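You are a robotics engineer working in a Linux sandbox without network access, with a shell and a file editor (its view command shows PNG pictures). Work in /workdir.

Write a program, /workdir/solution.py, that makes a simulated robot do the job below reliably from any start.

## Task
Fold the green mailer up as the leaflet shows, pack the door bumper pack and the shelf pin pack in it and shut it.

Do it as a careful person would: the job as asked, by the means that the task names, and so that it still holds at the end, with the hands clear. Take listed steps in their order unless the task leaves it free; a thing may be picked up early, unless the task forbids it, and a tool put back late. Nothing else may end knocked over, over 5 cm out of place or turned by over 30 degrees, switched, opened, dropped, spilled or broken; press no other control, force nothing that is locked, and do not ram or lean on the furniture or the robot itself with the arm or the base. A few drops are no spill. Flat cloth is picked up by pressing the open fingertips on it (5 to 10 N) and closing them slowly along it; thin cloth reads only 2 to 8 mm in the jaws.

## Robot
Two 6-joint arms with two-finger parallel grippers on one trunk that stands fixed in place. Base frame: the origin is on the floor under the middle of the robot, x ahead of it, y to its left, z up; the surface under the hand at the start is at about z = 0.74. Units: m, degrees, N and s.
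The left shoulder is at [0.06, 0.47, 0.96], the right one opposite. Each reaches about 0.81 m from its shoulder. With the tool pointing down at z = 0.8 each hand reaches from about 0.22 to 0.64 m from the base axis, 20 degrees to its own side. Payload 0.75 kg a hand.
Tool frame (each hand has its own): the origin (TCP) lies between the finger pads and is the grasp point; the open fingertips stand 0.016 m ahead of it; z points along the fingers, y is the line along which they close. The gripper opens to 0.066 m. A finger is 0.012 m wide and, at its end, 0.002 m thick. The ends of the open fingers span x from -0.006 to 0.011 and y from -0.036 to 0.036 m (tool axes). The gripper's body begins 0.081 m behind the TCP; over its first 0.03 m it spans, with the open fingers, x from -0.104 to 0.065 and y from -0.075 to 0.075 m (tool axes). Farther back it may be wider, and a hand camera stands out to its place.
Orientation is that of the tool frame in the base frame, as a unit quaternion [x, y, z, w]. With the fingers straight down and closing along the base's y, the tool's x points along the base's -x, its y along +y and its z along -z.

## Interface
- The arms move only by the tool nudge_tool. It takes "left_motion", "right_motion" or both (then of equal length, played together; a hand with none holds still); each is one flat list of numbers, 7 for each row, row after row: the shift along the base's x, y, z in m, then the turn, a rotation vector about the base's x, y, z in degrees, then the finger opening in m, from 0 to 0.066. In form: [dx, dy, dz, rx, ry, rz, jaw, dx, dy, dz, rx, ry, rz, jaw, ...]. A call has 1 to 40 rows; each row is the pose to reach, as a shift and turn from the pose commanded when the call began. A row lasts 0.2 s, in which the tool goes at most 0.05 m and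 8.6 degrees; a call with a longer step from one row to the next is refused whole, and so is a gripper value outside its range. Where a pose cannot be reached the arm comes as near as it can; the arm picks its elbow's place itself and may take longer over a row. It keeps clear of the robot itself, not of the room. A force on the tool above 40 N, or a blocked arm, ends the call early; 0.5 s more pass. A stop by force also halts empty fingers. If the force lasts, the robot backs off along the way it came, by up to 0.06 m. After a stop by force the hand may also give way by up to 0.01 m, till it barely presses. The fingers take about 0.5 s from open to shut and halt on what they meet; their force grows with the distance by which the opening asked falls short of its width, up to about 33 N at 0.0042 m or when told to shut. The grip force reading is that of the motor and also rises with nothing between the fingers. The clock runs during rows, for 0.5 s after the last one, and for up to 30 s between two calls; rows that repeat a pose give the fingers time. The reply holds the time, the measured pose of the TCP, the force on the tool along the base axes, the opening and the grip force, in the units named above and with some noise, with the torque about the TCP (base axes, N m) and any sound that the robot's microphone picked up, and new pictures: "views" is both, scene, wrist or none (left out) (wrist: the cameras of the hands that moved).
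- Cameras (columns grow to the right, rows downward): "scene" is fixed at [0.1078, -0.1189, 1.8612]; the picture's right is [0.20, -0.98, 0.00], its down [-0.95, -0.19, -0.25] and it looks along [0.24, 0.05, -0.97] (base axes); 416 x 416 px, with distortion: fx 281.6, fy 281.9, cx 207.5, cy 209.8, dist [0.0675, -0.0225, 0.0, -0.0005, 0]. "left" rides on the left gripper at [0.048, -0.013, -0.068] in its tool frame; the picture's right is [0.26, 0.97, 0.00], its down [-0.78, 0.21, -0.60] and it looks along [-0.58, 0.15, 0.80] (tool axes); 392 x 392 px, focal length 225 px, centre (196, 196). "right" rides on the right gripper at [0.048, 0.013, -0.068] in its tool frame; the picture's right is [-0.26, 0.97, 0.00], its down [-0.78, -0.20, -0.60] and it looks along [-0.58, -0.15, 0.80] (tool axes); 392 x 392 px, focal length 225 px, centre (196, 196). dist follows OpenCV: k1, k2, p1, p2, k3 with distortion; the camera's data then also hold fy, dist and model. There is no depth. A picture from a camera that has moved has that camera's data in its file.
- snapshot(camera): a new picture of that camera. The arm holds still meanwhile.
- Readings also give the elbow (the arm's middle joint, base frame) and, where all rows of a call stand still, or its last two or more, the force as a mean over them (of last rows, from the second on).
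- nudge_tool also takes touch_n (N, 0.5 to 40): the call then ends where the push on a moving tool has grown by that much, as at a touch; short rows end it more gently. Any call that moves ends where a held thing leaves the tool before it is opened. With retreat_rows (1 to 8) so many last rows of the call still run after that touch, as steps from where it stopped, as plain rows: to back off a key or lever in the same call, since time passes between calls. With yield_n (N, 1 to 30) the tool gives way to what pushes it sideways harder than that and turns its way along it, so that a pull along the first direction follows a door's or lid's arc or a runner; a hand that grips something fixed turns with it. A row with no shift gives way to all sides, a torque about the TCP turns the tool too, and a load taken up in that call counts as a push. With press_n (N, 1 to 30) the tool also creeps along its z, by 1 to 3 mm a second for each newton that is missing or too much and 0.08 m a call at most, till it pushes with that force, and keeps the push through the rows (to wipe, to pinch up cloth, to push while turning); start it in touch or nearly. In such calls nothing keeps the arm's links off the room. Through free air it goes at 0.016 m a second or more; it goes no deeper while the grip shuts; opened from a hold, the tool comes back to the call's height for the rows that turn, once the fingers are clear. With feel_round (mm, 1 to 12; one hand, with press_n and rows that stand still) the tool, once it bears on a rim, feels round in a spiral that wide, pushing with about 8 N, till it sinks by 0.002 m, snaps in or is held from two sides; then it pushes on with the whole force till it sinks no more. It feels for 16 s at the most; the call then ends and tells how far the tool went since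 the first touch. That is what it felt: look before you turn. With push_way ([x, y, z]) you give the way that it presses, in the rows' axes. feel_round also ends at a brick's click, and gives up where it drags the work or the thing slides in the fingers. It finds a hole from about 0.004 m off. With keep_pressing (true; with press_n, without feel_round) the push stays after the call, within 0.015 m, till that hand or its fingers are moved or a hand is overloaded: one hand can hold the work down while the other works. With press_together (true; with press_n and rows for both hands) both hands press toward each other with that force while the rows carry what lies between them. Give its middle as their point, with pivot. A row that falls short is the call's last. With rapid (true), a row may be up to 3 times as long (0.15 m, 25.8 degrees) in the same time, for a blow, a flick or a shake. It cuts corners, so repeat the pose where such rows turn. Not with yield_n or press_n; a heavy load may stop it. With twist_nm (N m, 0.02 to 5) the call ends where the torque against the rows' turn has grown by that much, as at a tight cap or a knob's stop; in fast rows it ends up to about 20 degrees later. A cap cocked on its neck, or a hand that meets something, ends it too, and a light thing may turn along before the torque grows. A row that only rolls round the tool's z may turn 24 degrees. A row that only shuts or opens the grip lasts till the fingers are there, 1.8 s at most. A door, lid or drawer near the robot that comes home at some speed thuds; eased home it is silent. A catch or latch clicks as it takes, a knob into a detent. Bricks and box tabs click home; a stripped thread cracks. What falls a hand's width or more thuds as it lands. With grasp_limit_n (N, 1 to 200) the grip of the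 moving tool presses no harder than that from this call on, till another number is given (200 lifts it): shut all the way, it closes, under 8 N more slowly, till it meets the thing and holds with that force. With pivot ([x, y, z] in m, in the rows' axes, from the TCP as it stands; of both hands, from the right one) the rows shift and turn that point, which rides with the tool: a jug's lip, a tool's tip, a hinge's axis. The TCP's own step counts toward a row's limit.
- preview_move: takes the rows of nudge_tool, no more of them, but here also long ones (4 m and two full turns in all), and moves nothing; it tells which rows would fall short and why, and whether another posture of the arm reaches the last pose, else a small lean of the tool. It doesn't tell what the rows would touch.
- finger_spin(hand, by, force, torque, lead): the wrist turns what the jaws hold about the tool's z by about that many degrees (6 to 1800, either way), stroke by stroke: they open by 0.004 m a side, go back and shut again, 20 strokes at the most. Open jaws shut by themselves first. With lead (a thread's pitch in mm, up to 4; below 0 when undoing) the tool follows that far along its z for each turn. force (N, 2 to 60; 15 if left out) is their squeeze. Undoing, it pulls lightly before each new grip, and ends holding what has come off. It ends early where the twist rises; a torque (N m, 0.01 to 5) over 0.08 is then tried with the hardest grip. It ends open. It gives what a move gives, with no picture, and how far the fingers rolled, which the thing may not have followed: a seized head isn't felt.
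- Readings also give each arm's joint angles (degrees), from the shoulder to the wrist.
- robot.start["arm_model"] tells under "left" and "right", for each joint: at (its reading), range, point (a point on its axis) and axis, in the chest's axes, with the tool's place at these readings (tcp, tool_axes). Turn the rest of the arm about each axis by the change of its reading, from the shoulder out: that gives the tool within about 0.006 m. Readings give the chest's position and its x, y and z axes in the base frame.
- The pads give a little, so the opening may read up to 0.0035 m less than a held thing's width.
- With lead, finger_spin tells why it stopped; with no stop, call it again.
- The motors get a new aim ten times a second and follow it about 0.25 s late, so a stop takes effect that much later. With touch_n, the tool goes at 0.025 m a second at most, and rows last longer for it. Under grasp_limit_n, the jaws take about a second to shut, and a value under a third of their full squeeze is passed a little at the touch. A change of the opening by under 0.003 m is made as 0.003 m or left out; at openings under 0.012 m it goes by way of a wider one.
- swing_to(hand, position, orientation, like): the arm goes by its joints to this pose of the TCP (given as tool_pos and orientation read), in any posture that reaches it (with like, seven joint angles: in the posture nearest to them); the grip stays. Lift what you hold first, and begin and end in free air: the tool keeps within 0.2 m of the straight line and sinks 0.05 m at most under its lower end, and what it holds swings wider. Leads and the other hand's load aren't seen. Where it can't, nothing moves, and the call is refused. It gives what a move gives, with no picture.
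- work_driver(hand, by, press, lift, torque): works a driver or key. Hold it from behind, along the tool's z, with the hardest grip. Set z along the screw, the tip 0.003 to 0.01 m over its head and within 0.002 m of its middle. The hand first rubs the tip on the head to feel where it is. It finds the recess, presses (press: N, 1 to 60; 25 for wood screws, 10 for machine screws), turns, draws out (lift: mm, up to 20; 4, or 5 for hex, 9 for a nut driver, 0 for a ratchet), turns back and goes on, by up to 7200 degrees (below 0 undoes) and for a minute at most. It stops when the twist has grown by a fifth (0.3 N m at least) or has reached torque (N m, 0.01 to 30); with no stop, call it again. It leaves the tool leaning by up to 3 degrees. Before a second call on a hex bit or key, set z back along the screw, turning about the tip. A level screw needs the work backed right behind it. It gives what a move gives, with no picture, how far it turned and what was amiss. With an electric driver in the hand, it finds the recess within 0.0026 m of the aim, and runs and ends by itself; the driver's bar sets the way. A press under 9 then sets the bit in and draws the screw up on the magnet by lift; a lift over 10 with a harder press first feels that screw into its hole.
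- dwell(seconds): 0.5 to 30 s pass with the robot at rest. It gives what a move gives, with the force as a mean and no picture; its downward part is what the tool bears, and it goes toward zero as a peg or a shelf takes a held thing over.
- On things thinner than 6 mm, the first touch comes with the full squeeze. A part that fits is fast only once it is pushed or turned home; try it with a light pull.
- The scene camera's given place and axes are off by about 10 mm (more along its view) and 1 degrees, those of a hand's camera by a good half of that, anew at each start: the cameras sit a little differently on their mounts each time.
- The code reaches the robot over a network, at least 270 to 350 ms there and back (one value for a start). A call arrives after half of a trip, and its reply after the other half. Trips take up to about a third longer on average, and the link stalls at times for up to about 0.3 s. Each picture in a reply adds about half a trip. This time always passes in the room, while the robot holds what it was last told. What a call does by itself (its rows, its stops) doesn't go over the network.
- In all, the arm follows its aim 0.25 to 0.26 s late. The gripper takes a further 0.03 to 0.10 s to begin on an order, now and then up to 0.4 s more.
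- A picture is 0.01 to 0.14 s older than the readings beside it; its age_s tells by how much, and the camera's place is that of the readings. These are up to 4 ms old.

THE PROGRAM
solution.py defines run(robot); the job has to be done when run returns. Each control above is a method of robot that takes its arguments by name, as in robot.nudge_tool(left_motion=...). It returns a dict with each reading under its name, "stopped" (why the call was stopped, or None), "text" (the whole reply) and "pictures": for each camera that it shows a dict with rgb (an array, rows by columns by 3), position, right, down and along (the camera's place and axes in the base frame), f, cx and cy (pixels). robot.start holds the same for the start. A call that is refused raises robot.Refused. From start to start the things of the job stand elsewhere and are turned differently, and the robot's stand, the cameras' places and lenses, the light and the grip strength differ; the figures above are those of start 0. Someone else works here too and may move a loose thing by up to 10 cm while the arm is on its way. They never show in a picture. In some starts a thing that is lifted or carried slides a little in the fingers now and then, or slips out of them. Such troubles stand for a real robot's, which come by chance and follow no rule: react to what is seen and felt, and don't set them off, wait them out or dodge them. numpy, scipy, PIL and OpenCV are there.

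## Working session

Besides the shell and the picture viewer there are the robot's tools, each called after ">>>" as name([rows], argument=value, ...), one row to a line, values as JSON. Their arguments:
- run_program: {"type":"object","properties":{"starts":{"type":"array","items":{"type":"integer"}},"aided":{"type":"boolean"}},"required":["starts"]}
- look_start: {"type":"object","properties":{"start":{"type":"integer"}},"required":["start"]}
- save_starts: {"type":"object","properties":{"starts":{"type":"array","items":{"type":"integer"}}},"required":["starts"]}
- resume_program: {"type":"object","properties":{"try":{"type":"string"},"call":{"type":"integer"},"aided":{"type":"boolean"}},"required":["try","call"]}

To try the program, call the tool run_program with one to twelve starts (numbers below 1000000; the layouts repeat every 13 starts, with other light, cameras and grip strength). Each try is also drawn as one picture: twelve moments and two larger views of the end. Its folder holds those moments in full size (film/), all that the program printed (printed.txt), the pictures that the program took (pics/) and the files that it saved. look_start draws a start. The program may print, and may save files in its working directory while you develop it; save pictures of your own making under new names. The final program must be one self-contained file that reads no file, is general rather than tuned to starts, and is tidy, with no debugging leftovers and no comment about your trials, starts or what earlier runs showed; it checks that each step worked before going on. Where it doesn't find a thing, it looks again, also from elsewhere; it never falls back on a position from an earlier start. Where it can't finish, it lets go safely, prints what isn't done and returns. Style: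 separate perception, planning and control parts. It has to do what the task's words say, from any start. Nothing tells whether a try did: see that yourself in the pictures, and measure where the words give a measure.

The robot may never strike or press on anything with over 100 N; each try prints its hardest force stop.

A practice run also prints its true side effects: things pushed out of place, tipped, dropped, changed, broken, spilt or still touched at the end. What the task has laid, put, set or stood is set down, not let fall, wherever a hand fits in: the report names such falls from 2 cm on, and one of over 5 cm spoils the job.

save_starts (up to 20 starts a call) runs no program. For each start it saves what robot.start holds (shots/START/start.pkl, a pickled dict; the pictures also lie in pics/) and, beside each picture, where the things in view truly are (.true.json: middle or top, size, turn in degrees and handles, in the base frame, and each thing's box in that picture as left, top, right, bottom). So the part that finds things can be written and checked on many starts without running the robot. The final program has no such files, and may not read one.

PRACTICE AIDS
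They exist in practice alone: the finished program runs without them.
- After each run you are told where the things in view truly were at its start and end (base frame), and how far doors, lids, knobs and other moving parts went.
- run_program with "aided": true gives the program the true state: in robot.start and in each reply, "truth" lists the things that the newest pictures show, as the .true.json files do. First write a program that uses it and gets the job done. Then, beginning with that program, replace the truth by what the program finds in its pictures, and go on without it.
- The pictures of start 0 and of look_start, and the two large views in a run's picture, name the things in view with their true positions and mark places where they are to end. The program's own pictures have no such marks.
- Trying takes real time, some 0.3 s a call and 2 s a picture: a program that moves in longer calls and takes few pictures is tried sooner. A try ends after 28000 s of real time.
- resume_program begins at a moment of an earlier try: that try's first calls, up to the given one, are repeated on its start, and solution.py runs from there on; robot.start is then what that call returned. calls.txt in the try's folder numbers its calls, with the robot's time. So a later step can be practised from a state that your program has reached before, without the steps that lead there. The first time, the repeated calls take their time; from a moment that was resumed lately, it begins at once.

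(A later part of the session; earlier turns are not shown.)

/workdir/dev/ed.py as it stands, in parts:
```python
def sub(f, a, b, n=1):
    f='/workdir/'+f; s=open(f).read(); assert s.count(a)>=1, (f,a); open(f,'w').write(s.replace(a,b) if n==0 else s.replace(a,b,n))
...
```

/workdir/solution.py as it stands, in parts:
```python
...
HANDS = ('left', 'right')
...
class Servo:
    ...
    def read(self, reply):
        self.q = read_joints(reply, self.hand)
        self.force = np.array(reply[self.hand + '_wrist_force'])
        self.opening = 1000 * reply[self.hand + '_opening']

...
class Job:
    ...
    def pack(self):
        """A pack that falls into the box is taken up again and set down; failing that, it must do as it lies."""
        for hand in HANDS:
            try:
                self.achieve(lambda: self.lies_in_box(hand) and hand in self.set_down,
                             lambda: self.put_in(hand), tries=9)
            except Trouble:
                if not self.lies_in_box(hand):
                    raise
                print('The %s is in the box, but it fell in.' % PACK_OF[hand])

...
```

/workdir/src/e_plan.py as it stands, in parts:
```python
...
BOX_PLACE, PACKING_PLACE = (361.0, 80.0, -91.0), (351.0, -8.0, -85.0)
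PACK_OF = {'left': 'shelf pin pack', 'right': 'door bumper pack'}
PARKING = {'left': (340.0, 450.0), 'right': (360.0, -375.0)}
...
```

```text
truly, at the start (base frame, m): green mailer middle [0.291, -0.011, 0.741], turned -106.0 degrees; door bumper pack middle [0.417, -0.334, 0.749], turned 32.0 degrees; green mailer inside top [0.295, -0.012, 0.743], turned -106.0 degrees; shelf pin pack middle [0.58, 0.253, 0.749], turned -43.0 degrees; green mailer right back ear middle [0.348, -0.16, 0.741], turned to 0.0 degrees (shut 90.0, open 0.0); green mailer right lid wing middle [0.444, -0.174, 0.741], turned to 0.0 degrees (shut 90.0, open 0.0); green mailer right wall top middle [0.246, -0.175, 0.741], turned to 0.0 degrees (shut 90.0, open 0.0); green mailer right outer wall middle [0.255, -0.141, 0.741], turned to 0.0 degrees (shut 90.0, open 0.0); green mailer right inner wall middle [0.237, -0.208, 0.741], turned to 0.0 degrees (shut 90.0, open 0.0); green mailer back wall middle [0.383, -0.037, 0.741], turned to -0.0 degrees (shut 90.0, open 0.0); green mailer lid middle [0.474, -0.062, 0.741], turned to -0.0 degrees (shut 90.0, open 0.0); green mailer tuck flap middle [0.561, -0.086, 0.741], turned to -0.0 degrees (shut 90.0, open 0.0); mailer leaflet middle [0.625, -0.415, 0.873], turned -93.0 degrees; green mailer front wall middle [0.199, 0.014, 0.741], turned to 0.0 degrees (shut 90.0, open 0.0); green mailer left lid wing middle [0.506, 0.049, 0.741], turned to 0.0 degrees (shut 90.0, open 0.0); green mailer left back ear middle [0.417, 0.088, 0.741], turned to 0.0 degrees (shut 90.0, open 0.0)
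truly, at the end (base frame, m): green mailer right wall top middle [0.351, -0.105, 0.804], turned to 93.5 degrees (shut 90.0, open 0.0); green mailer left wall top middle [0.331, 0.094, 0.804], turned to 92.4 degrees (shut 90.0, open 0.0); green mailer right lid wing middle [0.35, -0.096, 0.779], turned to 93.1 degrees (shut 90.0, open 0.0); green mailer left lid wing middle [0.332, 0.085, 0.779], turned to 91.9 degrees (shut 90.0, open 0.0); green mailer left outer wall middle [0.33, 0.097, 0.773], turned to 89.6 degrees (shut 90.0, open 0.0); green mailer right outer wall middle [0.351, -0.109, 0.773], turned to 89.6 degrees (shut 90.0, open 0.0); green mailer left inner wall middle [0.331, 0.09, 0.773], turned to 86.9 degrees (shut 90.0, open 0.0); green mailer right inner wall middle [0.35, -0.102, 0.773], turned to 85.8 degrees (shut 90.0, open 0.0); green mailer lid middle [0.341, -0.006, 0.802], turned to 91.0 degrees (shut 90.0, open 0.0); green mailer front wall middle [0.277, -0.012, 0.773], turned to 89.3 degrees (shut 90.0, open 0.0); green mailer tuck flap middle [0.28, -0.012, 0.772], turned to 88.6 degrees (shut 90.0, open 0.0); green mailer back wall middle [0.404, 0.001, 0.773], turned to 91.1 degrees (shut 90.0, open 0.0); mailer leaflet middle [0.625, -0.415, 0.873], turned -93.0 degrees
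truly, parts that move: green mailer right back ear turns from 90 (shut) to 0 (open) degrees: 0 at the start, -37.2 to 151.8 on the way, 89.6 at the end; green mailer right lid wing turns from 90 (shut) to 0 (open) degrees: 0 at the start, 0 to 157.7 on the way, 93.1 at the end; green mailer right wall top turns from 90 (shut) to 0 (open) degrees: 0 at the start, -0.2 to 98.2 on the way, 93.5 at the end; green mailer right outer wall turns from 90 (shut) to 0 (open) degrees: 0 at the start, -2.1 to 91.4 on the way, 89.6 at the end; green mailer right inner wall turns from 90 (shut) to 0 (open) degrees: 0 at the start, 0 to 110.8 on the way, 85.8 at the end; green mailer back wall turns from 90 (shut) to 0 (open) degrees: -0 at the start, -0 to 101.7 on the way, 91.1 at the end; green mailer lid turns from 90 (shut) to 0 (open) degrees: -0 at the start, -59.6 to 91 on the way, 91 at the end; green mailer tuck flap turns from 90 (shut) to 0 (open) degrees: -0 at the start, -1.4 to 127.4 on the way, 88.6 at the end
The mailer is folded, packed and shut.

start 150: the program ran to its end; ended at 1515 s after 467 calls; force stops 0; side effects: none; picture: runs/086_start150/film.png
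truly, at the start (base frame, m): green mailer middle [0.292, 0.019, 0.741], turned -62.0 degrees; door bumper pack middle [0.235, -0.256, 0.749], turned -99.0 degrees; green mailer inside top [0.296, 0.021, 0.743], turned -62.0 degrees; shelf pin pack middle [0.266, 0.354, 0.749], turned -77.0 degrees; green mailer left lid wing middle [0.407, 0.21, 0.741], turned to 0.0 degrees (shut 90.0, open 0.0); green mailer left back ear middle [0.316, 0.177, 0.741], turned to 0.0 degrees (shut 90.0, open 0.0); green mailer right outer wall middle [0.355, -0.101, 0.741], turned to 0.0 degrees (shut 90.0, open 0.0); green mailer lid middle [0.46, 0.107, 0.741], turned to 0.0 degrees (shut 90.0, open 0.0); green mailer right wall top middle [0.371, -0.131, 0.741], turned to 0.0 degrees (shut 90.0, open 0.0); green mailer back wall middle [0.377, 0.063, 0.741], turned to -0.0 degrees (shut 90.0, open 0.0); green mailer right inner wall middle [0.387, -0.162, 0.741], turned to 0.0 degrees (shut 90.0, open 0.0); green mailer right front ear middle [0.269, -0.139, 0.741], turned to -0.0 degrees (shut 90.0, open 0.0); green mailer left outer wall middle [0.229, 0.138, 0.741], turned to 0.0 degrees (shut 90.0, open 0.0); green mailer right back ear middle [0.435, -0.051, 0.741], turned to 0.0 degrees (shut 90.0, open 0.0); green mailer left wall top middle [0.213, 0.169, 0.741], turned to 0.0 degrees (shut 90.0, open 0.0); green mailer left inner wall middle [0.197, 0.2, 0.741], turned to 0.0 degrees (shut 90.0, open 0.0)
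truly, at the end (base frame, m): green mailer right wall top middle [0.35, -0.111, 0.804], turned to 93.8 degrees (shut 90.0, open 0.0); green mailer left wall top middle [0.333, 0.088, 0.804], turned to 93.0 degrees (shut 90.0, open 0.0); green mailer right lid wing middle [0.349, -0.102, 0.779], turned to 92.5 degrees (shut 90.0, open 0.0); green mailer left lid wing middle [0.334, 0.079, 0.779], turned to 91.8 degrees (shut 90.0, open 0.0); green mailer left outer wall middle [0.332, 0.092, 0.773], turned to 89.6 degrees (shut 90.0, open 0.0); green mailer right outer wall middle [0.35, -0.115, 0.773], turned to 89.6 degrees (shut 90.0, open 0.0); green mailer left inner wall middle [0.333, 0.085, 0.773], turned to 86.3 degrees (shut 90.0, open 0.0); green mailer right inner wall middle [0.349, -0.108, 0.773], turned to 85.5 degrees (shut 90.0, open 0.0); green mailer lid middle [0.342, -0.011, 0.802], turned to 91.2 degrees (shut 90.0, open 0.0); green mailer front wall middle [0.277, -0.017, 0.773], turned to 89.4 degrees (shut 90.0, open 0.0); green mailer tuck flap middle [0.28, -0.017, 0.772], turned to 88.4 degrees (shut 90.0, open 0.0); green mailer back wall middle [0.404, -0.006, 0.773], turned to 90.9 degrees (shut 90.0, open 0.0); mailer leaflet middle [0.621, -0.446, 0.873], turned -71.0 degrees
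truly, parts that move: green mailer left lid wing turns from 90 (shut) to 0 (open) degrees: 0 at the start, -10.7 to 157.3 on the way, 91.8 at the end; green mailer left back ear turns from 90 (shut) to 0 (open) degrees: 0 at the start, -35.9 to 149.1 on the way, 89.6 at the end; green mailer right outer wall turns from 90 (shut) to 0 (open) degrees: 0 at the start, 0 to 90.4 on the way, 89.6 at the end; green mailer lid turns from 90 (shut) to 0 (open) degrees: 0 at the start, -59.2 to 91.3 on the way, 91.2 at the end; green mailer right wall top turns from 90 (shut) to 0 (open) degrees: 0 at the start, -0.3 to 98 on the way, 93.8 at the end; green mailer back wall turns from 90 (shut) to 0 (open) degrees: -0 at the start, -0 to 101.2 on the way, 90.9 at the end; green mailer right inner wall turns from 90 (shut) to 0 (open) degrees: 0 at the start, 0 to 109.7 on the way, 85.5 at the end; green mailer right front ear turns from 90 (shut) to 0 (open) degrees: -0 at the start, -44.7 to 155.2 on the way, 89.6 at the end
The mailer is folded, packed and shut.

start 151: the program ran to its end; ended at 1496 s after 457 calls; force stops 0; side effects: none; picture: runs/086_start151/film.png
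truly, at the start (base frame, m): green mailer middle [0.278, -0.066, 0.741], turned -101.0 degrees; door bumper pack middle [0.35, -0.409, 0.749], turned -67.0 degrees; green mailer inside top [0.282, -0.067, 0.743], turned -101.0 degrees; shelf pin pack middle [0.407, 0.286, 0.749], turned 27.0 degrees; green mailer right back ear middle [0.345, -0.211, 0.741], turned to 0.0 degrees (shut 90.0, open 0.0); green mailer left outer wall middle [0.305, 0.066, 0.741], turned to 0.0 degrees (shut 90.0, open 0.0); green mailer right outer wall middle [0.251, -0.198, 0.741], turned to 0.0 degrees (shut 90.0, open 0.0); green mailer left wall top middle [0.312, 0.101, 0.741], turned to 0.0 degrees (shut 90.0, open 0.0); green mailer left front ear middle [0.211, 0.079, 0.741], turned to -0.0 degrees (shut 90.0, open 0.0); green mailer right wall top middle [0.244, -0.232, 0.741], turned to 0.0 degrees (shut 90.0, open 0.0); green mailer left inner wall middle [0.318, 0.134, 0.741], turned to 0.0 degrees (shut 90.0, open 0.0); green mailer back wall middle [0.372, -0.085, 0.741], turned to -0.0 degrees (shut 90.0, open 0.0); green mailer right inner wall middle [0.238, -0.266, 0.741], turned to 0.0 degrees (shut 90.0, open 0.0); green mailer left back ear middle [0.396, 0.041, 0.741], turned to 0.0 degrees (shut 90.0, open 0.0); green mailer right lid wing middle [0.442, -0.217, 0.741], turned to 0.0 degrees (shut 90.0, open 0.0); green mailer front wall middle [0.185, -0.047, 0.741], turned to 0.0 degrees (shut 90.0, open 0.0)
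truly, at the end (base frame, m): green mailer right wall top middle [0.354, -0.108, 0.804], turned to 93.5 degrees (shut 90.0, open 0.0); green mailer left wall top middle [0.335, 0.091, 0.804], turned to 92.4 degrees (shut 90.0, open 0.0); green mailer right lid wing middle [0.353, -0.101, 0.779], turned to 89.0 degrees (shut 90.0, open 0.0); green mailer right outer wall middle [0.354, -0.112, 0.773], turned to 89.6 degrees (shut 90.0, open 0.0); green mailer left lid wing middle [0.335, 0.082, 0.779], turned to 92.5 degrees (shut 90.0, open 0.0); green mailer right inner wall middle [0.354, -0.104, 0.773], turned to 85.9 degrees (shut 90.0, open 0.0); green mailer left outer wall middle [0.334, 0.094, 0.773], turned to 89.6 degrees (shut 90.0, open 0.0); green mailer left inner wall middle [0.335, 0.087, 0.773], turned to 87.0 degrees (shut 90.0, open 0.0); green mailer lid middle [0.345, -0.009, 0.802], turned to 91.0 degrees (shut 90.0, open 0.0); green mailer front wall middle [0.28, -0.015, 0.773], turned to 89.3 degrees (shut 90.0, open 0.0); green mailer tuck flap middle [0.283, -0.015, 0.772], turned to 88.6 degrees (shut 90.0, open 0.0); green mailer back wall middle [0.407, -0.002, 0.773], turned to 91.1 degrees (shut 90.0, open 0.0)
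truly, parts that move: green mailer right back ear turns from 90 (shut) to 0 (open) degrees: 0 at the start, -35.3 to 152.3 on the way, 89.6 at the end; green mailer left outer wall turns from 90 (shut) to 0 (open) degrees: 0 at the start, 0 to 91.5 on the way, 89.6 at the end; green mailer right outer wall turns from 90 (shut) to 0 (open) degrees: 0 at the start, 0 to 90.5 on the way, 89.6 at the end; green mailer left wall top turns from 90 (shut) to 0 (open) degrees: 0 at the start, 0 to 98.7 on the way, 92.4 at the end; green mailer left front ear turns from 90 (shut) to 0 (open) degrees: -0 at the start, -33.1 to 151.8 on the way, 89.6 at the end; green mailer right wall top turns from 90 (shut) to 0 (open) degrees: 0 at the start, -0.7 to 98.2 on the way, 93.5 at the end; green mailer left inner wall turns from 90 (shut) to 0 (open) degrees: 0 at the start, 0 to 111.9 on the way, 87 at the end; green mailer back wall turns from 90 (shut) to 0 (open) degrees: -0 at the start, -0 to 104 on the way, 91.1 at the end
The mailer is folded, packed and shut.

start 152: the program ran to its end; ended at 1490 s after 464 calls; force stops 0; side effects: none; picture: runs/086_start152/film.png
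truly, at the start (base frame, m): green mailer middle [0.32, 0.009, 0.741], turned -112.0 degrees; door bumper pack middle [0.571, -0.246, 0.749], turned -29.0 degrees; green mailer inside top [0.324, 0.008, 0.743], turned -112.0 degrees; shelf pin pack middle [0.293, 0.286, 0.749], turned 86.0 degrees; green mailer right back ear middle [0.359, -0.145, 0.741], turned to 0.0 degrees (shut 90.0, open 0.0); green mailer right lid wing middle [0.454, -0.17, 0.741], turned to 0.0 degrees (shut 90.0, open 0.0); green mailer right outer wall middle [0.27, -0.116, 0.741], turned to 0.0 degrees (shut 90.0, open 0.0); green mailer right wall top middle [0.256, -0.148, 0.741], turned to 0.0 degrees (shut 90.0, open 0.0); green mailer right inner wall middle [0.244, -0.18, 0.741], turned to 0.0 degrees (shut 90.0, open 0.0); green mailer back wall middle [0.409, -0.027, 0.741], turned to -0.0 degrees (shut 90.0, open 0.0); green mailer lid middle [0.496, -0.062, 0.741], turned to -0.0 degrees (shut 90.0, open 0.0); green mailer left inner wall middle [0.397, 0.198, 0.741], turned to 0.0 degrees (shut 90.0, open 0.0); green mailer left wall top middle [0.384, 0.167, 0.741], turned to 0.0 degrees (shut 90.0, open 0.0); green mailer tuck flap middle [0.579, -0.096, 0.741], turned to -0.0 degrees (shut 90.0, open 0.0); green mailer left outer wall middle [0.371, 0.134, 0.741], turned to 0.0 degrees (shut 90.0, open 0.0); green mailer left front ear middle [0.281, 0.164, 0.741], turned to -0.0 degrees (shut 90.0, open 0.0)
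truly, at the end (base frame, m): green mailer right wall top middle [0.355, -0.11, 0.804], turned to 93.5 degrees (shut 90.0, open 0.0); green mailer left wall top middle [0.333, 0.09, 0.804], turned to 91.6 degrees (shut 90.0, open 0.0); green mailer right lid wing middle [0.354, -0.101, 0.779], turned to 92.3 degrees (shut 90.0, open 0.0); green mailer left lid wing middle [0.334, 0.081, 0.779], turned to 90.9 degrees (shut 90.0, open 0.0); green mailer right outer wall middle [0.355, -0.113, 0.773], turned to 89.6 degrees (shut 90.0, open 0.0); green mailer left outer wall middle [0.332, 0.093, 0.773], turned to 89.6 degrees (shut 90.0, open 0.0); green mailer right inner wall middle [0.355, -0.106, 0.773], turned to 85.8 degrees (shut 90.0, open 0.0); green mailer left inner wall middle [0.333, 0.086, 0.773], turned to 87.7 degrees (shut 90.0, open 0.0); green mailer lid middle [0.344, -0.01, 0.802], turned to 90.9 degrees (shut 90.0, open 0.0); green mailer front wall middle [0.28, -0.017, 0.773], turned to 89.2 degrees (shut 90.0, open 0.0); green mailer tuck flap middle [0.283, -0.017, 0.772], turned to 88.7 degrees (shut 90.0, open 0.0); green mailer back wall middle [0.407, -0.003, 0.773], turned to 91.2 degrees (shut 90.0, open 0.0)
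truly, parts that move: green mailer right back ear turns from 90 (shut) to 0 (open) degrees: 0 at the start, -38.2 to 153.5 on the way, 89.6 at the end; green mailer right lid wing turns from 90 (shut) to 0 (open) degrees: 0 at the start, 0 to 156.1 on the way, 92.3 at the end; green mailer right outer wall turns from 90 (shut) to 0 (open) degrees: 0 at the start, -1.9 to 91.2 on the way, 89.6 at the end; green mailer right wall top turns from 90 (shut) to 0 (open) degrees: 0 at the start, -0.2 to 97.8 on the way, 93.5 at the end; green mailer right inner wall turns from 90 (shut) to 0 (open) degrees: 0 at the start, 0 to 117 on the way, 85.8 at the end; green mailer back wall turns from 90 (shut) to 0 (open) degrees: -0 at the start, -0 to 104.4 on the way, 91.2 at the end; green mailer lid turns from 90 (shut) to 0 (open) degrees: -0 at the start, -60.7 to 90.9 on the way, 90.9 at the end; green mailer left inner wall turns from 90 (shut) to 0 (open) degrees: 0 at the start, 0 to 115.7 on the way, 87.7 at the end
The mailer is folded, packed and shut.
```

```bash
cd /workdir; for s in $(seq 141 152); do echo -n "$s: "; cat runs/086_start$s/printed.txt | tr '\n' ' '; ls runs/086_start$s/pics/*.png | tail -7 | xargs -n1 basename | tr '\n' ' '; echo; done
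python3 - <<'E'
import glob, numpy as np
from PIL import Image, ImageDraw
W=Image.new('RGB',(6*260,4*260))
for i,s in enumerate(range(141,153)):
    fs=sorted(f for f in glob.glob('/workdir/runs/086_start%d/pics/*.png'%s) if 'left' in f)
    for j,f in enumerate((fs[-3],fs[-1])):
        im=Image.open(f).convert('RGB').crop((50,90,350,390)).resize((260,260))
        ImageDraw.Draw(im).text((3,3),'%d %s'%(s,f.split('/')[-1]),fill=(255,0,0))
        W.paste(im,((i%6)*260,(2*(i//6)+j)*260))
W.save('/workdir/v/m.png')
E
```

```text
141: The mailer is folded, packed and shut. 492_right.png 504_left.png 505_right.png 527_left.png 528_right.png 531_left.png 532_right.png 
142: The mailer is folded, packed and shut. 492_right.png 504_left.png 505_right.png 525_left.png 526_right.png 530_left.png 531_right.png 
143: The mailer is folded, packed and shut. 481_right.png 494_left.png 495_right.png 517_left.png 518_right.png 521_left.png 522_right.png 
144: The mailer is folded, packed and shut. 476_right.png 488_left.png 489_right.png 509_left.png 510_right.png 514_left.png 515_right.png 
145: The mailer is folded, packed and shut. 488_right.png 501_left.png 502_right.png 524_left.png 525_right.png 528_left.png 529_right.png 
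146: The mailer is folded, packed and shut. 459_right.png 472_left.png 473_right.png 493_left.png 494_right.png 497_left.png 498_right.png 
147: The mailer is folded, packed and shut. 489_right.png 502_left.png 503_right.png 522_left.png 523_right.png 527_left.png 528_right.png 
148: The mailer is folded, packed and shut. 469_right.png 482_left.png 483_right.png 503_left.png 504_right.png 507_left.png 508_right.png 
149: The mailer is folded, packed and shut. 487_right.png 499_left.png 500_right.png 520_left.png 521_right.png 525_left.png 526_right.png 
150: The mailer is folded, packed and shut. 485_right.png 497_left.png 498_right.png 518_left.png 519_right.png 522_left.png 523_right.png 
151: The mailer is folded, packed and shut. 473_right.png 486_left.png 487_right.png 509_left.png 510_right.png 513_left.png 514_right.png 
152: The mailer is folded, packed and shut. 481_right.png 494_left.png 495_right.png 515_left.png 516_right.png 519_left.png 520_right.png 
```

View /workdir/v/m.png

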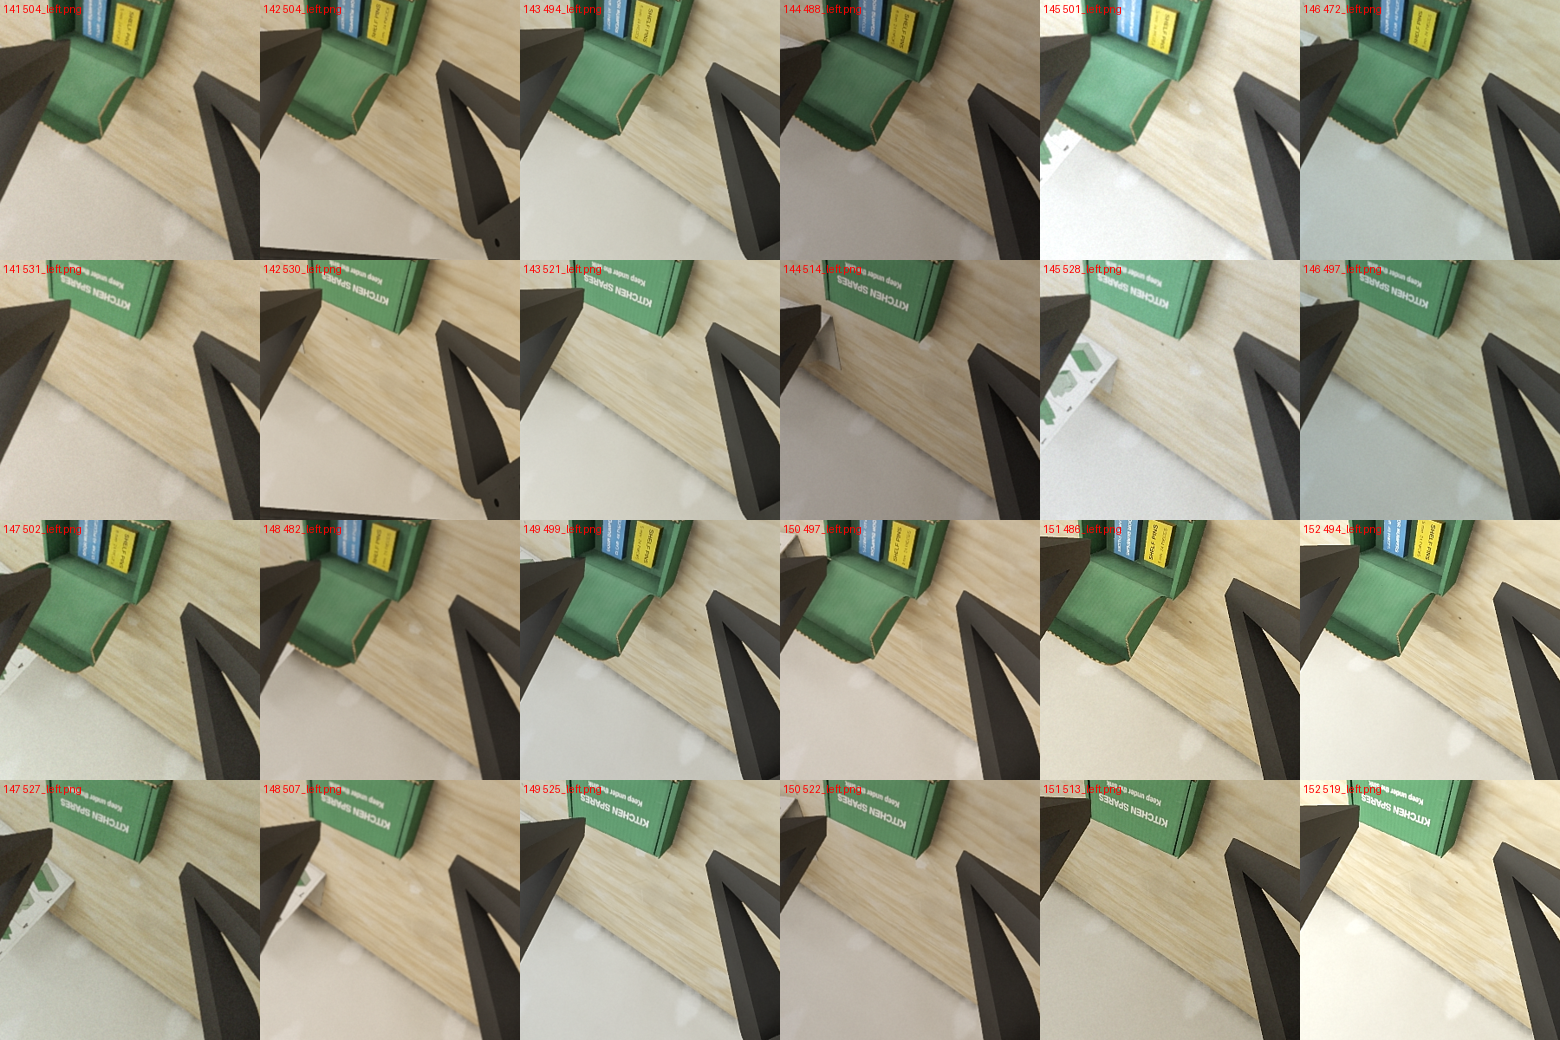

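```bash
cd /workdir && cat > /tmp/e.py <<'E'
exec(open('/workdir/dev/ed.py').read())
sub(P,"PACK_OF = {'left': 'shelf pin pack', 'right': 'door bumper pack'}","PACK_OF = {'right': 'door bumper pack', 'left': 'shelf pin pack'}")
sub(G,'''failing that, it must do as it lies."""
        for hand in HANDS:''','''failing that, it must do as it lies."""
        for hand in PACK_OF:''')
E
python3 /tmp/e.py; grep -n "PACK_OF" src/*.py | grep -v "PACK_OF\[" ; sed -n '/^def pack_place/,$p' src/e_plan.py; grep -n -A22 "^def in_box\|^def pack_slides\|^def graspable" src/e_plan.py | head -90; python3 dev/build.py 0 12 && python3 dev/dry.py 7 q=1 | tail -4 && python3 dev/final.py && cp solution.py dev/final_v5.py; diff dev/final_v4.py solution.py; grep -n -i "#\|trial\|debug\|open(\|pickle\|truth\|start [0-9]\|run [0-9]" solution.py
```

```text
src/e_plan.py:15:PACK_OF = {'right': 'door bumper pack', 'left': 'shelf pin pack'}
src/g_job.py:205:        for hand in PACK_OF:
def pack_place(mailer, hand):
    """The grasp on the hand's pack where that is to lie in the box."""
    return Goal(mailer.at(35 * SIDE[hand], 4, CARD + GRASP_HEIGHT), leaning(-mailer.back, GRASP_LEAN, mailer.back))


def pack_route(mailer, pack, hand):
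    """A pack stays low till it is beside the box; then it goes over the side wall, just in front of the lid's wing."""
    place = pack_place(mailer, hand)
    back = min(((mailer.corners(hand + ' wing') - place.tip) @ mailer.back).min() - pack.size[0] / 2 - 17, 0)
    stages = [(165, back, 20), (135, back, 84), (0, back, 84), (0, 0, 76)]
    first = 1 if on_rim(pack) else 3 if mailer.holds(pack.foot) else 0
    return [place.shifted(mailer.way(right * SIDE[hand], back, up)) for right, back, up in stages[first:]]


def pack_slides(mailer, pack, hand):
    """Ways on which shut fingers on a pack's top slide it or tip it flat. In the box, a flat one goes to its place and
    any other toward the far end; outside, it goes toward the table's side."""
    top = pack.top() - 6 * Z * (not pack.flat)
    if mailer.holds(pack.foot):
        far_end = mailer.at(-40 * np.sign((top - mailer.at()) @ mailer.right))
        way = ((pack_place(mailer, hand).tip if pack.flat else far_end) - top) * (1, 1, 0)
        choices = [leaning(unit((mailer.at(right * SIDE[hand], -150) - top) * (1, 1, 0)), 15, mailer.back)
                   for right in (0, 200)]
    else:
        way = 110 * unit(np.r_[PARKING[hand], top[2]] - top)
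        choices = [leaning(toward, lean, camera) for camera in (-X, outward(hand), -outward(hand))
                   for toward in (unit(way), X) for lean in (20, 30, 40)]
    push = SLIDE_FORCE * (0.5 * unit(way) - Z) * (1 if pack.flat else 0.5)
    return [[Goal(top, axes, 0), Goal(top, axes, push=push * Z), Goal(top + way, axes, push=push)] for axes in choices]


def in_box(mailer, pack, hand):
    """Whether the pack lies under the lid, clear of wings and tuck flap; the first one leaves room for the other."""
    right, back, up = np.array([mailer.right, mailer.back, Z]) @ (pack.corners() - mailer.at()).T
    return (-86 < right.min() and right.max() < (10 if hand == HANDS[0] else 86)
            and -54 < back.min() and back.max() < 68 and up.max() < 58)


120:def graspable(mailer, pack, hand):
121-    """Whether the pack lies flat with room for the fingers: clear of the box, on its rim, or at its place in it."""
122-    return pack.flat and (on_rim(pack) or not mailer.holds(pack.foot, 70)
123-                          or np.linalg.norm(pack.foot - pack_place(mailer, hand).tip) < 11)
124-
125-
126-def by_box(mailer, pack):
127-    """Whether the pack lies outside the box, but so near that a hand which turns there would sweep through the lid."""
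128-    return mailer.holds(pack.foot, 170) and not mailer.holds(pack.foot, 20)
129-
130-
131-def meets_lid(mailer, goal):
132-    """Whether the gripper's body would stand where the open lid and its wings are."""
133-    body = goal.tip + (GRIPPER - TCP_TO_TIP * Z) @ goal.axes.T - mailer.at()
134-    return ((np.abs(body @ mailer.right) < 106) & (np.abs(body @ mailer.back - 80) < 60)).any()
135-
136-
137-def pack_grasps(mailer, pack, hand):
138-    """The ways to take a pack by its long sides, the easiest first; the later ones tilt away from the robot."""
139-    camera, jaw = (mailer.back, pack.size[1] + 11) if mailer.holds(pack.foot, 20) else (0.6 * outward(hand) - X, OPEN)
140-    long_side = about(Z, pack.yaw) @ X
141-    long_side = long_side * np.sign(long_side @ camera + 1e-9)
142-    hinge = long_side * np.sign(long_side[1])
--
404:def pack_slides(mailer, pack, hand):
405-    """Ways on which shut fingers on a pack's top slide it or tip it flat. In the box, a flat one goes to its place and
406-    any other toward the far end; outside, it goes toward the table's side."""
407-    top = pack.top() - 6 * Z * (not pack.flat)
408-    if mailer.holds(pack.foot):
409-        far_end = mailer.at(-40 * np.sign((top - mailer.at()) @ mailer.right))
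410-        way = ((pack_place(mailer, hand).tip if pack.flat else far_end) - top) * (1, 1, 0)
411-        choices = [leaning(unit((mailer.at(right * SIDE[hand], -150) - top) * (1, 1, 0)), 15, mailer.back)
412-                   for right in (0, 200)]
413-    else:
414-        way = 110 * unit(np.r_[PARKING[hand], top[2]] - top)
415-        choices = [leaning(toward, lean, camera) for camera in (-X, outward(hand), -outward(hand))
416-                   for toward in (unit(way), X) for lean in (20, 30, 40)]
417-    push = SLIDE_FORCE * (0.5 * unit(way) - Z) * (1 if pack.flat else 0.5)
418-    return [[Goal(top, axes, 0), Goal(top, axes, push=push * Z), Goal(top + way, axes, push=push)] for axes in choices]
419-
420-
421:def in_box(mailer, pack, hand):
422-    """Whether the pack lies under the lid, clear of wings and tuck flap; the first one leaves room for the other."""
423-    right, back, up = np.array([mailer.right, mailer.back, Z]) @ (pack.corners() - mailer.at()).T
424-    return (-86 < right.min() and right.max() < (10 if hand == HANDS[0] else 86)
425-            and -54 < back.min() and back.max() < 68 and up.max() < 58)
426-
427-
   125 ears>push_ears  :: r/LEAFLET 19
   126 ears>push_ears  :: r/HULL 10 r/LEAFLET 16 r/elbow5 18
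   279 pack>put_in>pick_up  :: r/LEAFLET 22
dry 319 calls 1282 s
2002 lines; unused: [] | longest 120 | over 125: 0
718c718
< PACK_OF = {'left': 'shelf pin pack', 'right': 'door bumper pack'}
---
> PACK_OF = {'right': 'door bumper pack', 'left': 'shelf pin pack'}
1581c1581
<         for hand in HANDS:
---
>         for hand in PACK_OF:
27:# ======================================================================= geometry
347:# ======================================================================= perception
512:                trial = gap_at(values + change)
513:                if trial @ trial > gap @ gap:
515:                values, gap = values + change, trial
704:# ======================================================================= planning
1131:# ======================================================================= control
1377:# ======================================================================= the job
1425:    # ------------------------------------------------------------------- looking
1508:    # ------------------------------------------------------------------- the packs
1607:    # ------------------------------------------------------------------- moving the mailer
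1641:    # ------------------------------------------------------------------- folding
1745:            left_open = lambda: [name for name in names if self.ear_open(name)]
1746:            self.achieve(lambda: not left_open(), lambda: self.push_ears(hand, left_open()), *names)
1748:    def ear_open(self, name):
1985:    def reopen(self):
```

```bash
cd /workdir && cat > /tmp/e.py <<'E'
exec(open('/workdir/dev/ed.py').read())
sub(P,"""    return (-86 < right.min() and right.max() < (10 if hand == HANDS[0] else 86)
""","""    return ((-10 if hand == next(iter(PACK_OF)) else -86) < right.min() and right.max() < 86
""")
E
python3 /tmp/e.py; grep -n "HANDS\[" src/*.py; python3 dev/build.py 0 12 && python3 dev/dry.py 7 q=1 | tail -1 && python3 dev/final.py && cp solution.py dev/final_v5.py; grep -n -A32 "^def find_fallen" src/d_see.py
```

```text
dry 319 calls 1282 s
2002 lines; unused: [] | longest 120 | over 125: 0
291:def find_fallen(name, views, calibrations, mailer):
292-    """The pack of that name, however it lies in, on or by the box; None unless two of the views show it."""
293-    shown = [(view, view.camera(calibrations[view.hand]), cv2.fillConvexPoly(np.zeros_like(view.card), blob, 1))
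294-             for view in views for blob in pack_blobs(name, view)[:1] if cv2.contourArea(blob) > 60]
295-    if len(shown) < 2:
296-        return None
297-    _, cameras, seen = zip(*shown)
298-    rays = np.array([[camera.on_level(np.argwhere(mask).mean(0)[None, ::-1], height)[0] for _, camera, mask in shown]
299-                     for height in TABLE + np.arange(9, 80, 2)])
300-    x, y, z = middle = rays[rays.var(1).sum(1).argmin()].mean(0)
301-    weights = [np.maximum(unscreened(view, camera, mailer, middle), mask) for view, camera, mask in shown]
302-    match = Match(seen, weights, lambda canvas, i, pack: cameras[i].fill(canvas, pack.corners(), 255))
303-    build, floor = lambda values: Pack(name, *values), TABLE + CARD * mailer.holds(middle)
304-
305-    def best(floor, tilts, spread):
306-        starts = sorted(product([x], [y], range(-90, 90, 18), [floor], tilts, tilts),
307-                        key=lambda v: match.cost(build(v), 4))
308-        return min((match.refine(build, start, [1, 1, 2, 1, 2, 3], [20, 20, 40, *spread])[0] for start in starts[:4]),
309-                   key=match.cost)
310-    level = best(floor, [0], [0.01, 0.01, 0.01])
311-    other = min(best(z - 9, [0], [20, 0.01, 0.01]), best(floor, range(-90, 90, 18), [0.01, 40, 60]), key=match.cost)
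312-    return other if match.cost(other) < 0.6 * match.cost(level) - 0.05 * np.sum(seen) else level
313-
314-
315-class Sighting:
316-    """The camera's pose against the flat blank in one view, and how well that view fixes it."""
317-
318-    def __init__(self, view, calibration, mailer, rough):
319-        self.view, self.mailer, start = view, mailer, view.camera(calibration)
320-        green = np.argwhere(view.card * view.clear > 0.5)[::20, ::-1]
321-        self.pivot = np.median(start.on_level(np.r_[green, [start.centre]], TABLE), axis=0)
322-        placed = lambda values: start.moved(self.pivot, about(values[:3], 1), values[3:])
323-        match = card_match([view], lambda canvas, _, camera: paint_mailer(canvas, camera, mailer))
```

>>> run_program(starts=[153,154,155,156,157,158,159,160,161,162,163,164], aided=false)

```text
start 153: the program ran to its end; ended at 1545 s after 467 calls; force stops 0; side effects: none; picture: runs/087_start153/film.png
truly, at the start (base frame, m): green mailer middle [0.31, 0.055, 0.741], turned -121.0 degrees; door bumper pack middle [0.472, -0.249, 0.749], turned 162.0 degrees; green mailer inside top [0.313, 0.053, 0.743], turned -121.0 degrees; shelf pin pack middle [0.41, 0.408, 0.749], turned 9.0 degrees; green mailer right outer wall middle [0.241, -0.061, 0.741], turned to 0.0 degrees (shut 90.0, open 0.0); green mailer left front ear middle [0.294, 0.214, 0.741], turned to -0.0 degrees (shut 90.0, open 0.0); green mailer right back ear middle [0.325, -0.103, 0.741], turned to 0.0 degrees (shut 90.0, open 0.0); green mailer right wall top middle [0.223, -0.091, 0.741], turned to 0.0 degrees (shut 90.0, open 0.0); green mailer left outer wall middle [0.379, 0.171, 0.741], turned to 0.0 degrees (shut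 90.0, open 0.0); green mailer right inner wall middle [0.206, -0.12, 0.741], turned to 0.0 degrees (shut 90.0, open 0.0); green mailer left wall top middle [0.397, 0.201, 0.741], turned to 0.0 degrees (shut 90.0, open 0.0); green mailer front wall middle [0.228, 0.104, 0.741], turned to 0.0 degrees (shut 90.0, open 0.0); green mailer left inner wall middle [0.414, 0.231, 0.741], turned to 0.0 degrees (shut 90.0, open 0.0); green mailer right front ear middle [0.163, -0.007, 0.741], turned to -0.0 degrees (shut 90.0, open 0.0); green mailer back wall middle [0.392, 0.006, 0.741], turned to -0.0 degrees (shut 90.0, open 0.0); green mailer right lid wing middle [0.415, -0.141, 0.741], turned to 0.0 degrees (shut 90.0, open 0.0)
truly, at the end (base frame, m): green mailer right wall top middle [0.356, -0.11, 0.804], turned to 93.6 degrees (shut 90.0, open 0.0); green mailer left wall top middle [0.333, 0.089, 0.804], turned to 91.9 degrees (shut 90.0, open 0.0); green mailer right lid wing middle [0.355, -0.101, 0.779], turned to 92.4 degrees (shut 90.0, open 0.0); green mailer left lid wing middle [0.334, 0.081, 0.779], turned to 90.4 degrees (shut 90.0, open 0.0); green mailer right outer wall middle [0.356, -0.113, 0.773], turned to 89.6 degrees (shut 90.0, open 0.0); green mailer left outer wall middle [0.333, 0.093, 0.773], turned to 89.6 degrees (shut 90.0, open 0.0); green mailer right inner wall middle [0.355, -0.106, 0.773], turned to 85.8 degrees (shut 90.0, open 0.0); green mailer left inner wall middle [0.334, 0.086, 0.773], turned to 87.5 degrees (shut 90.0, open 0.0); green mailer lid middle [0.345, -0.01, 0.802], turned to 91.0 degrees (shut 90.0, open 0.0); green mailer front wall middle [0.281, -0.017, 0.773], turned to 89.3 degrees (shut 90.0, open 0.0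); green mailer tuck flap middle [0.284, -0.017, 0.772], turned to 88.6 degrees (shut 90.0, open 0.0); green mailer back wall middle [0.408, -0.003, 0.773], turned to 91.1 degrees (shut 90.0, open 0.0)
truly, parts that move: green mailer right outer wall turns from 90 (shut) to 0 (open) degrees: 0 at the start, -0.9 to 90.7 on the way, 89.6 at the end; green mailer left front ear turns from 90 (shut) to 0 (open) degrees: -0 at the start, -56.4 to 154.4 on the way, 89.6 at the end; green mailer right back ear turns from 90 (shut) to 0 (open) degrees: 0 at the start, -34.8 to 153.6 on the way, 89.6 at the end; green mailer right wall top turns from 90 (shut) to 0 (open) degrees: 0 at the start, -0.6 to 98.1 on the way, 93.6 at the end; green mailer left outer wall turns from 90 (shut) to 0 (open) degrees: 0 at the start, 0 to 90.5 on the way, 89.6 at the end; green mailer right inner wall turns from 90 (shut) to 0 (open) degrees: 0 at the start, 0 to 113 on the way, 85.8 at the end; green mailer left wall top turns from 90 (shut) to 0 (open) degrees: 0 at the start, -0.2 to 97.9 on the way, 91.9 at the end; green mailer front wall turns from 90 (shut) to 0 (open) degrees: 0 at the start, 0 to 154.3 on the way, 89.3 at the end
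The mailer is folded, packed and shut.

start 154: the program ran to its end; ended at 1497 s after 460 calls; force stops 0; side effects: none; picture: runs/087_start154/film.png
truly, at the start (base frame, m): green mailer middle [0.31, 0.031, 0.741], turned -73.0 degrees; door bumper pack middle [0.371, -0.308, 0.749], turned -1.0 degrees; green mailer inside top [0.313, 0.032, 0.743], turned -73.0 degrees; shelf pin pack middle [0.35, 0.303, 0.749], turned 130.0 degrees; green mailer right inner wall middle [0.371, -0.164, 0.741], turned to 0.0 degrees (shut 90.0, open 0.0); green mailer right wall top middle [0.36, -0.131, 0.741], turned to 0.0 degrees (shut 90.0, open 0.0); green mailer right outer wall middle [0.35, -0.098, 0.741], turned to 0.0 degrees (shut 90.0, open 0.0); green mailer right back ear middle [0.438, -0.064, 0.741], turned to 0.0 degrees (shut 90.0, open 0.0); green mailer right front ear middle [0.258, -0.12, 0.741], turned to -0.0 degrees (shut 90.0, open 0.0); green mailer left back ear middle [0.361, 0.182, 0.741], turned to 0.0 degrees (shut 90.0, open 0.0); green mailer right lid wing middle [0.526, -0.023, 0.741], turned to 0.0 degrees (shut 90.0, open 0.0); green mailer left lid wing middle [0.457, 0.198, 0.741], turned to 0.0 degrees (shut 90.0, open 0.0); green mailer back wall middle [0.401, 0.059, 0.741], turned to -0.0 degrees (shut 90.0, open 0.0); green mailer left wall top middle [0.259, 0.193, 0.741], turned to 0.0 degrees (shut 90.0, open 0.0); green mailer left outer wall middle [0.269, 0.159, 0.741], turned to 0.0 degrees (shut 90.0, open 0.0); green mailer left inner wall middle [0.249, 0.225, 0.741], turned to 0.0 degrees (shut 90.0, open 0.0)
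truly, at the end (base frame, m): green mailer right wall top middle [0.351, -0.107, 0.804], turned to 93.4 degrees (shut 90.0, open 0.0); green mailer left wall top middle [0.333, 0.093, 0.804], turned to 93.6 degrees (shut 90.0, open 0.0); green mailer right lid wing middle [0.35, -0.098, 0.779], turned to 92.9 degrees (shut 90.0, open 0.0); green mailer left lid wing middle [0.334, 0.084, 0.779], turned to 91.8 degrees (shut 90.0, open 0.0); green mailer right outer wall middle [0.351, -0.11, 0.773], turned to 89.6 degrees (shut 90.0, open 0.0); green mailer left outer wall middle [0.332, 0.096, 0.773], turned to 89.6 degrees (shut 90.0, open 0.0); green mailer right inner wall middle [0.35, -0.103, 0.773], turned to 85.9 degrees (shut 90.0, open 0.0); green mailer left inner wall middle [0.333, 0.089, 0.773], turned to 85.7 degrees (shut 90.0, open 0.0); green mailer lid middle [0.342, -0.007, 0.802], turned to 91.3 degrees (shut 90.0, open 0.0); green mailer front wall middle [0.278, -0.013, 0.773], turned to 89.4 degrees (shut 90.0, open 0.0); green mailer tuck flap middle [0.281, -0.013, 0.772], turned to 88.3 degrees (shut 90.0, open 0.0); green mailer back wall middle [0.405, -0.002, 0.773], turned to 90.8 degrees (shut 90.0, open 0.0)
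truly, parts that move: green mailer right inner wall turns from 90 (shut) to 0 (open) degrees: 0 at the start, 0 to 112.3 on the way, 85.9 at the end; green mailer right wall top turns from 90 (shut) to 0 (open) degrees: 0 at the start, -0.2 to 98.8 on the way, 93.4 at the end; green mailer right outer wall turns from 90 (shut) to 0 (open) degrees: 0 at the start, -0.2 to 91.4 on the way, 89.6 at the end; green mailer right back ear turns from 90 (shut) to 0 (open) degrees: 0 at the start, -47.4 to 152.2 on the way, 89.6 at the end; green mailer right front ear turns from 90 (shut) to 0 (open) degrees: -0 at the start, -48.4 to 157.8 on the way, 89.6 at the end; green mailer left back ear turns from 90 (shut) to 0 (open) degrees: 0 at the start, -47.4 to 151.6 on the way, 89.6 at the end; green mailer right lid wing turns from 90 (shut) to 0 (open) degrees: 0 at the start, 0 to 157.1 on the way, 92.9 at the end; green mailer left lid wing turns from 90 (shut) to 0 (open) degrees: 0 at the start, -12.4 to 156.9 on the way, 91.8 at the end
The mailer is folded, packed and shut.

start 155: the program ran to its end; ended at 1523 s after 467 calls; force stops 0; side effects: none; picture: runs/087_start155/film.png
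truly, at the start (base frame, m): green mailer middle [0.407, -0.004, 0.741], turned -32.0 degrees; door bumper pack middle [0.409, -0.289, 0.749], turned 160.0 degrees; green mailer inside top [0.409, 0.0, 0.743], turned -32.0 degrees; shelf pin pack middle [0.523, 0.384, 0.749], turned -52.0 degrees; green mailer right front ear middle [0.467, -0.152, 0.741], turned to -0.0 degrees (shut 90.0, open 0.0); green mailer front wall middle [0.357, -0.085, 0.741], turned to 0.0 degrees (shut 90.0, open 0.0); green mailer left back ear middle [0.348, 0.144, 0.741], turned to 0.0 degrees (shut 90.0, open 0.0); green mailer right outer wall middle [0.522, -0.075, 0.741], turned to 0.0 degrees (shut 90.0, open 0.0); green mailer left outer wall middle [0.293, 0.067, 0.741], turned to 0.0 degrees (shut 90.0, open 0.0); green mailer left wall top middle [0.263, 0.086, 0.741], turned to 0.0 degrees (shut 90.0, open 0.0); green mailer left inner wall middle [0.234, 0.104, 0.741], turned to 0.0 degrees (shut 90.0, open 0.0); green mailer right wall top middle [0.552, -0.093, 0.741], turned to 0.0 degrees (shut 90.0, open 0.0); green mailer left lid wing middle [0.41, 0.219, 0.741], turned to 0.0 degrees (shut 90.0, open 0.0); green mailer right inner wall middle [0.581, -0.111, 0.741], turned to 0.0 degrees (shut 90.0, open 0.0); green mailer left front ear middle [0.248, -0.016, 0.741], turned to -0.0 degrees (shut 90.0, open 0.0); green mailer back wall middle [0.458, 0.078, 0.741], turned to -0.0 degrees (shut 90.0, open 0.0)
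truly, at the end (base frame, m): green mailer right wall top middle [0.355, -0.108, 0.804], turned to 93.4 degrees (shut 90.0, open 0.0); green mailer left wall top middle [0.335, 0.091, 0.804], turned to 91.6 degrees (shut 90.0, open 0.0); green mailer right lid wing middle [0.354, -0.099, 0.779], turned to 93.4 degrees (shut 90.0, open 0.0); green mailer left lid wing middle [0.335, 0.082, 0.779], turned to 91.6 degrees (shut 90.0, open 0.0); green mailer right outer wall middle [0.355, -0.111, 0.773], turned to 89.6 degrees (shut 90.0, open 0.0); green mailer left outer wall middle [0.334, 0.095, 0.773], turned to 89.6 degrees (shut 90.0, open 0.0); green mailer right inner wall middle [0.354, -0.104, 0.773], turned to 85.9 degrees (shut 90.0, open 0.0); green mailer left inner wall middle [0.335, 0.087, 0.773], turned to 87.7 degrees (shut 90.0, open 0.0); green mailer lid middle [0.345, -0.008, 0.802], turned to 91.0 degrees (shut 90.0, open 0.0); green mailer front wall middle [0.281, -0.015, 0.773], turned to 89.3 degrees (shut 90.0, open 0.0); green mailer tuck flap middle [0.284, -0.015, 0.772], turned to 88.6 degrees (shut 90.0, open 0.0); green mailer back wall middle [0.408, -0.002, 0.773], turned to 91.1 degrees (shut 90.0, open 0.0); mailer leaflet middle [0.642, -0.414, 0.873], turned -82.0 degrees
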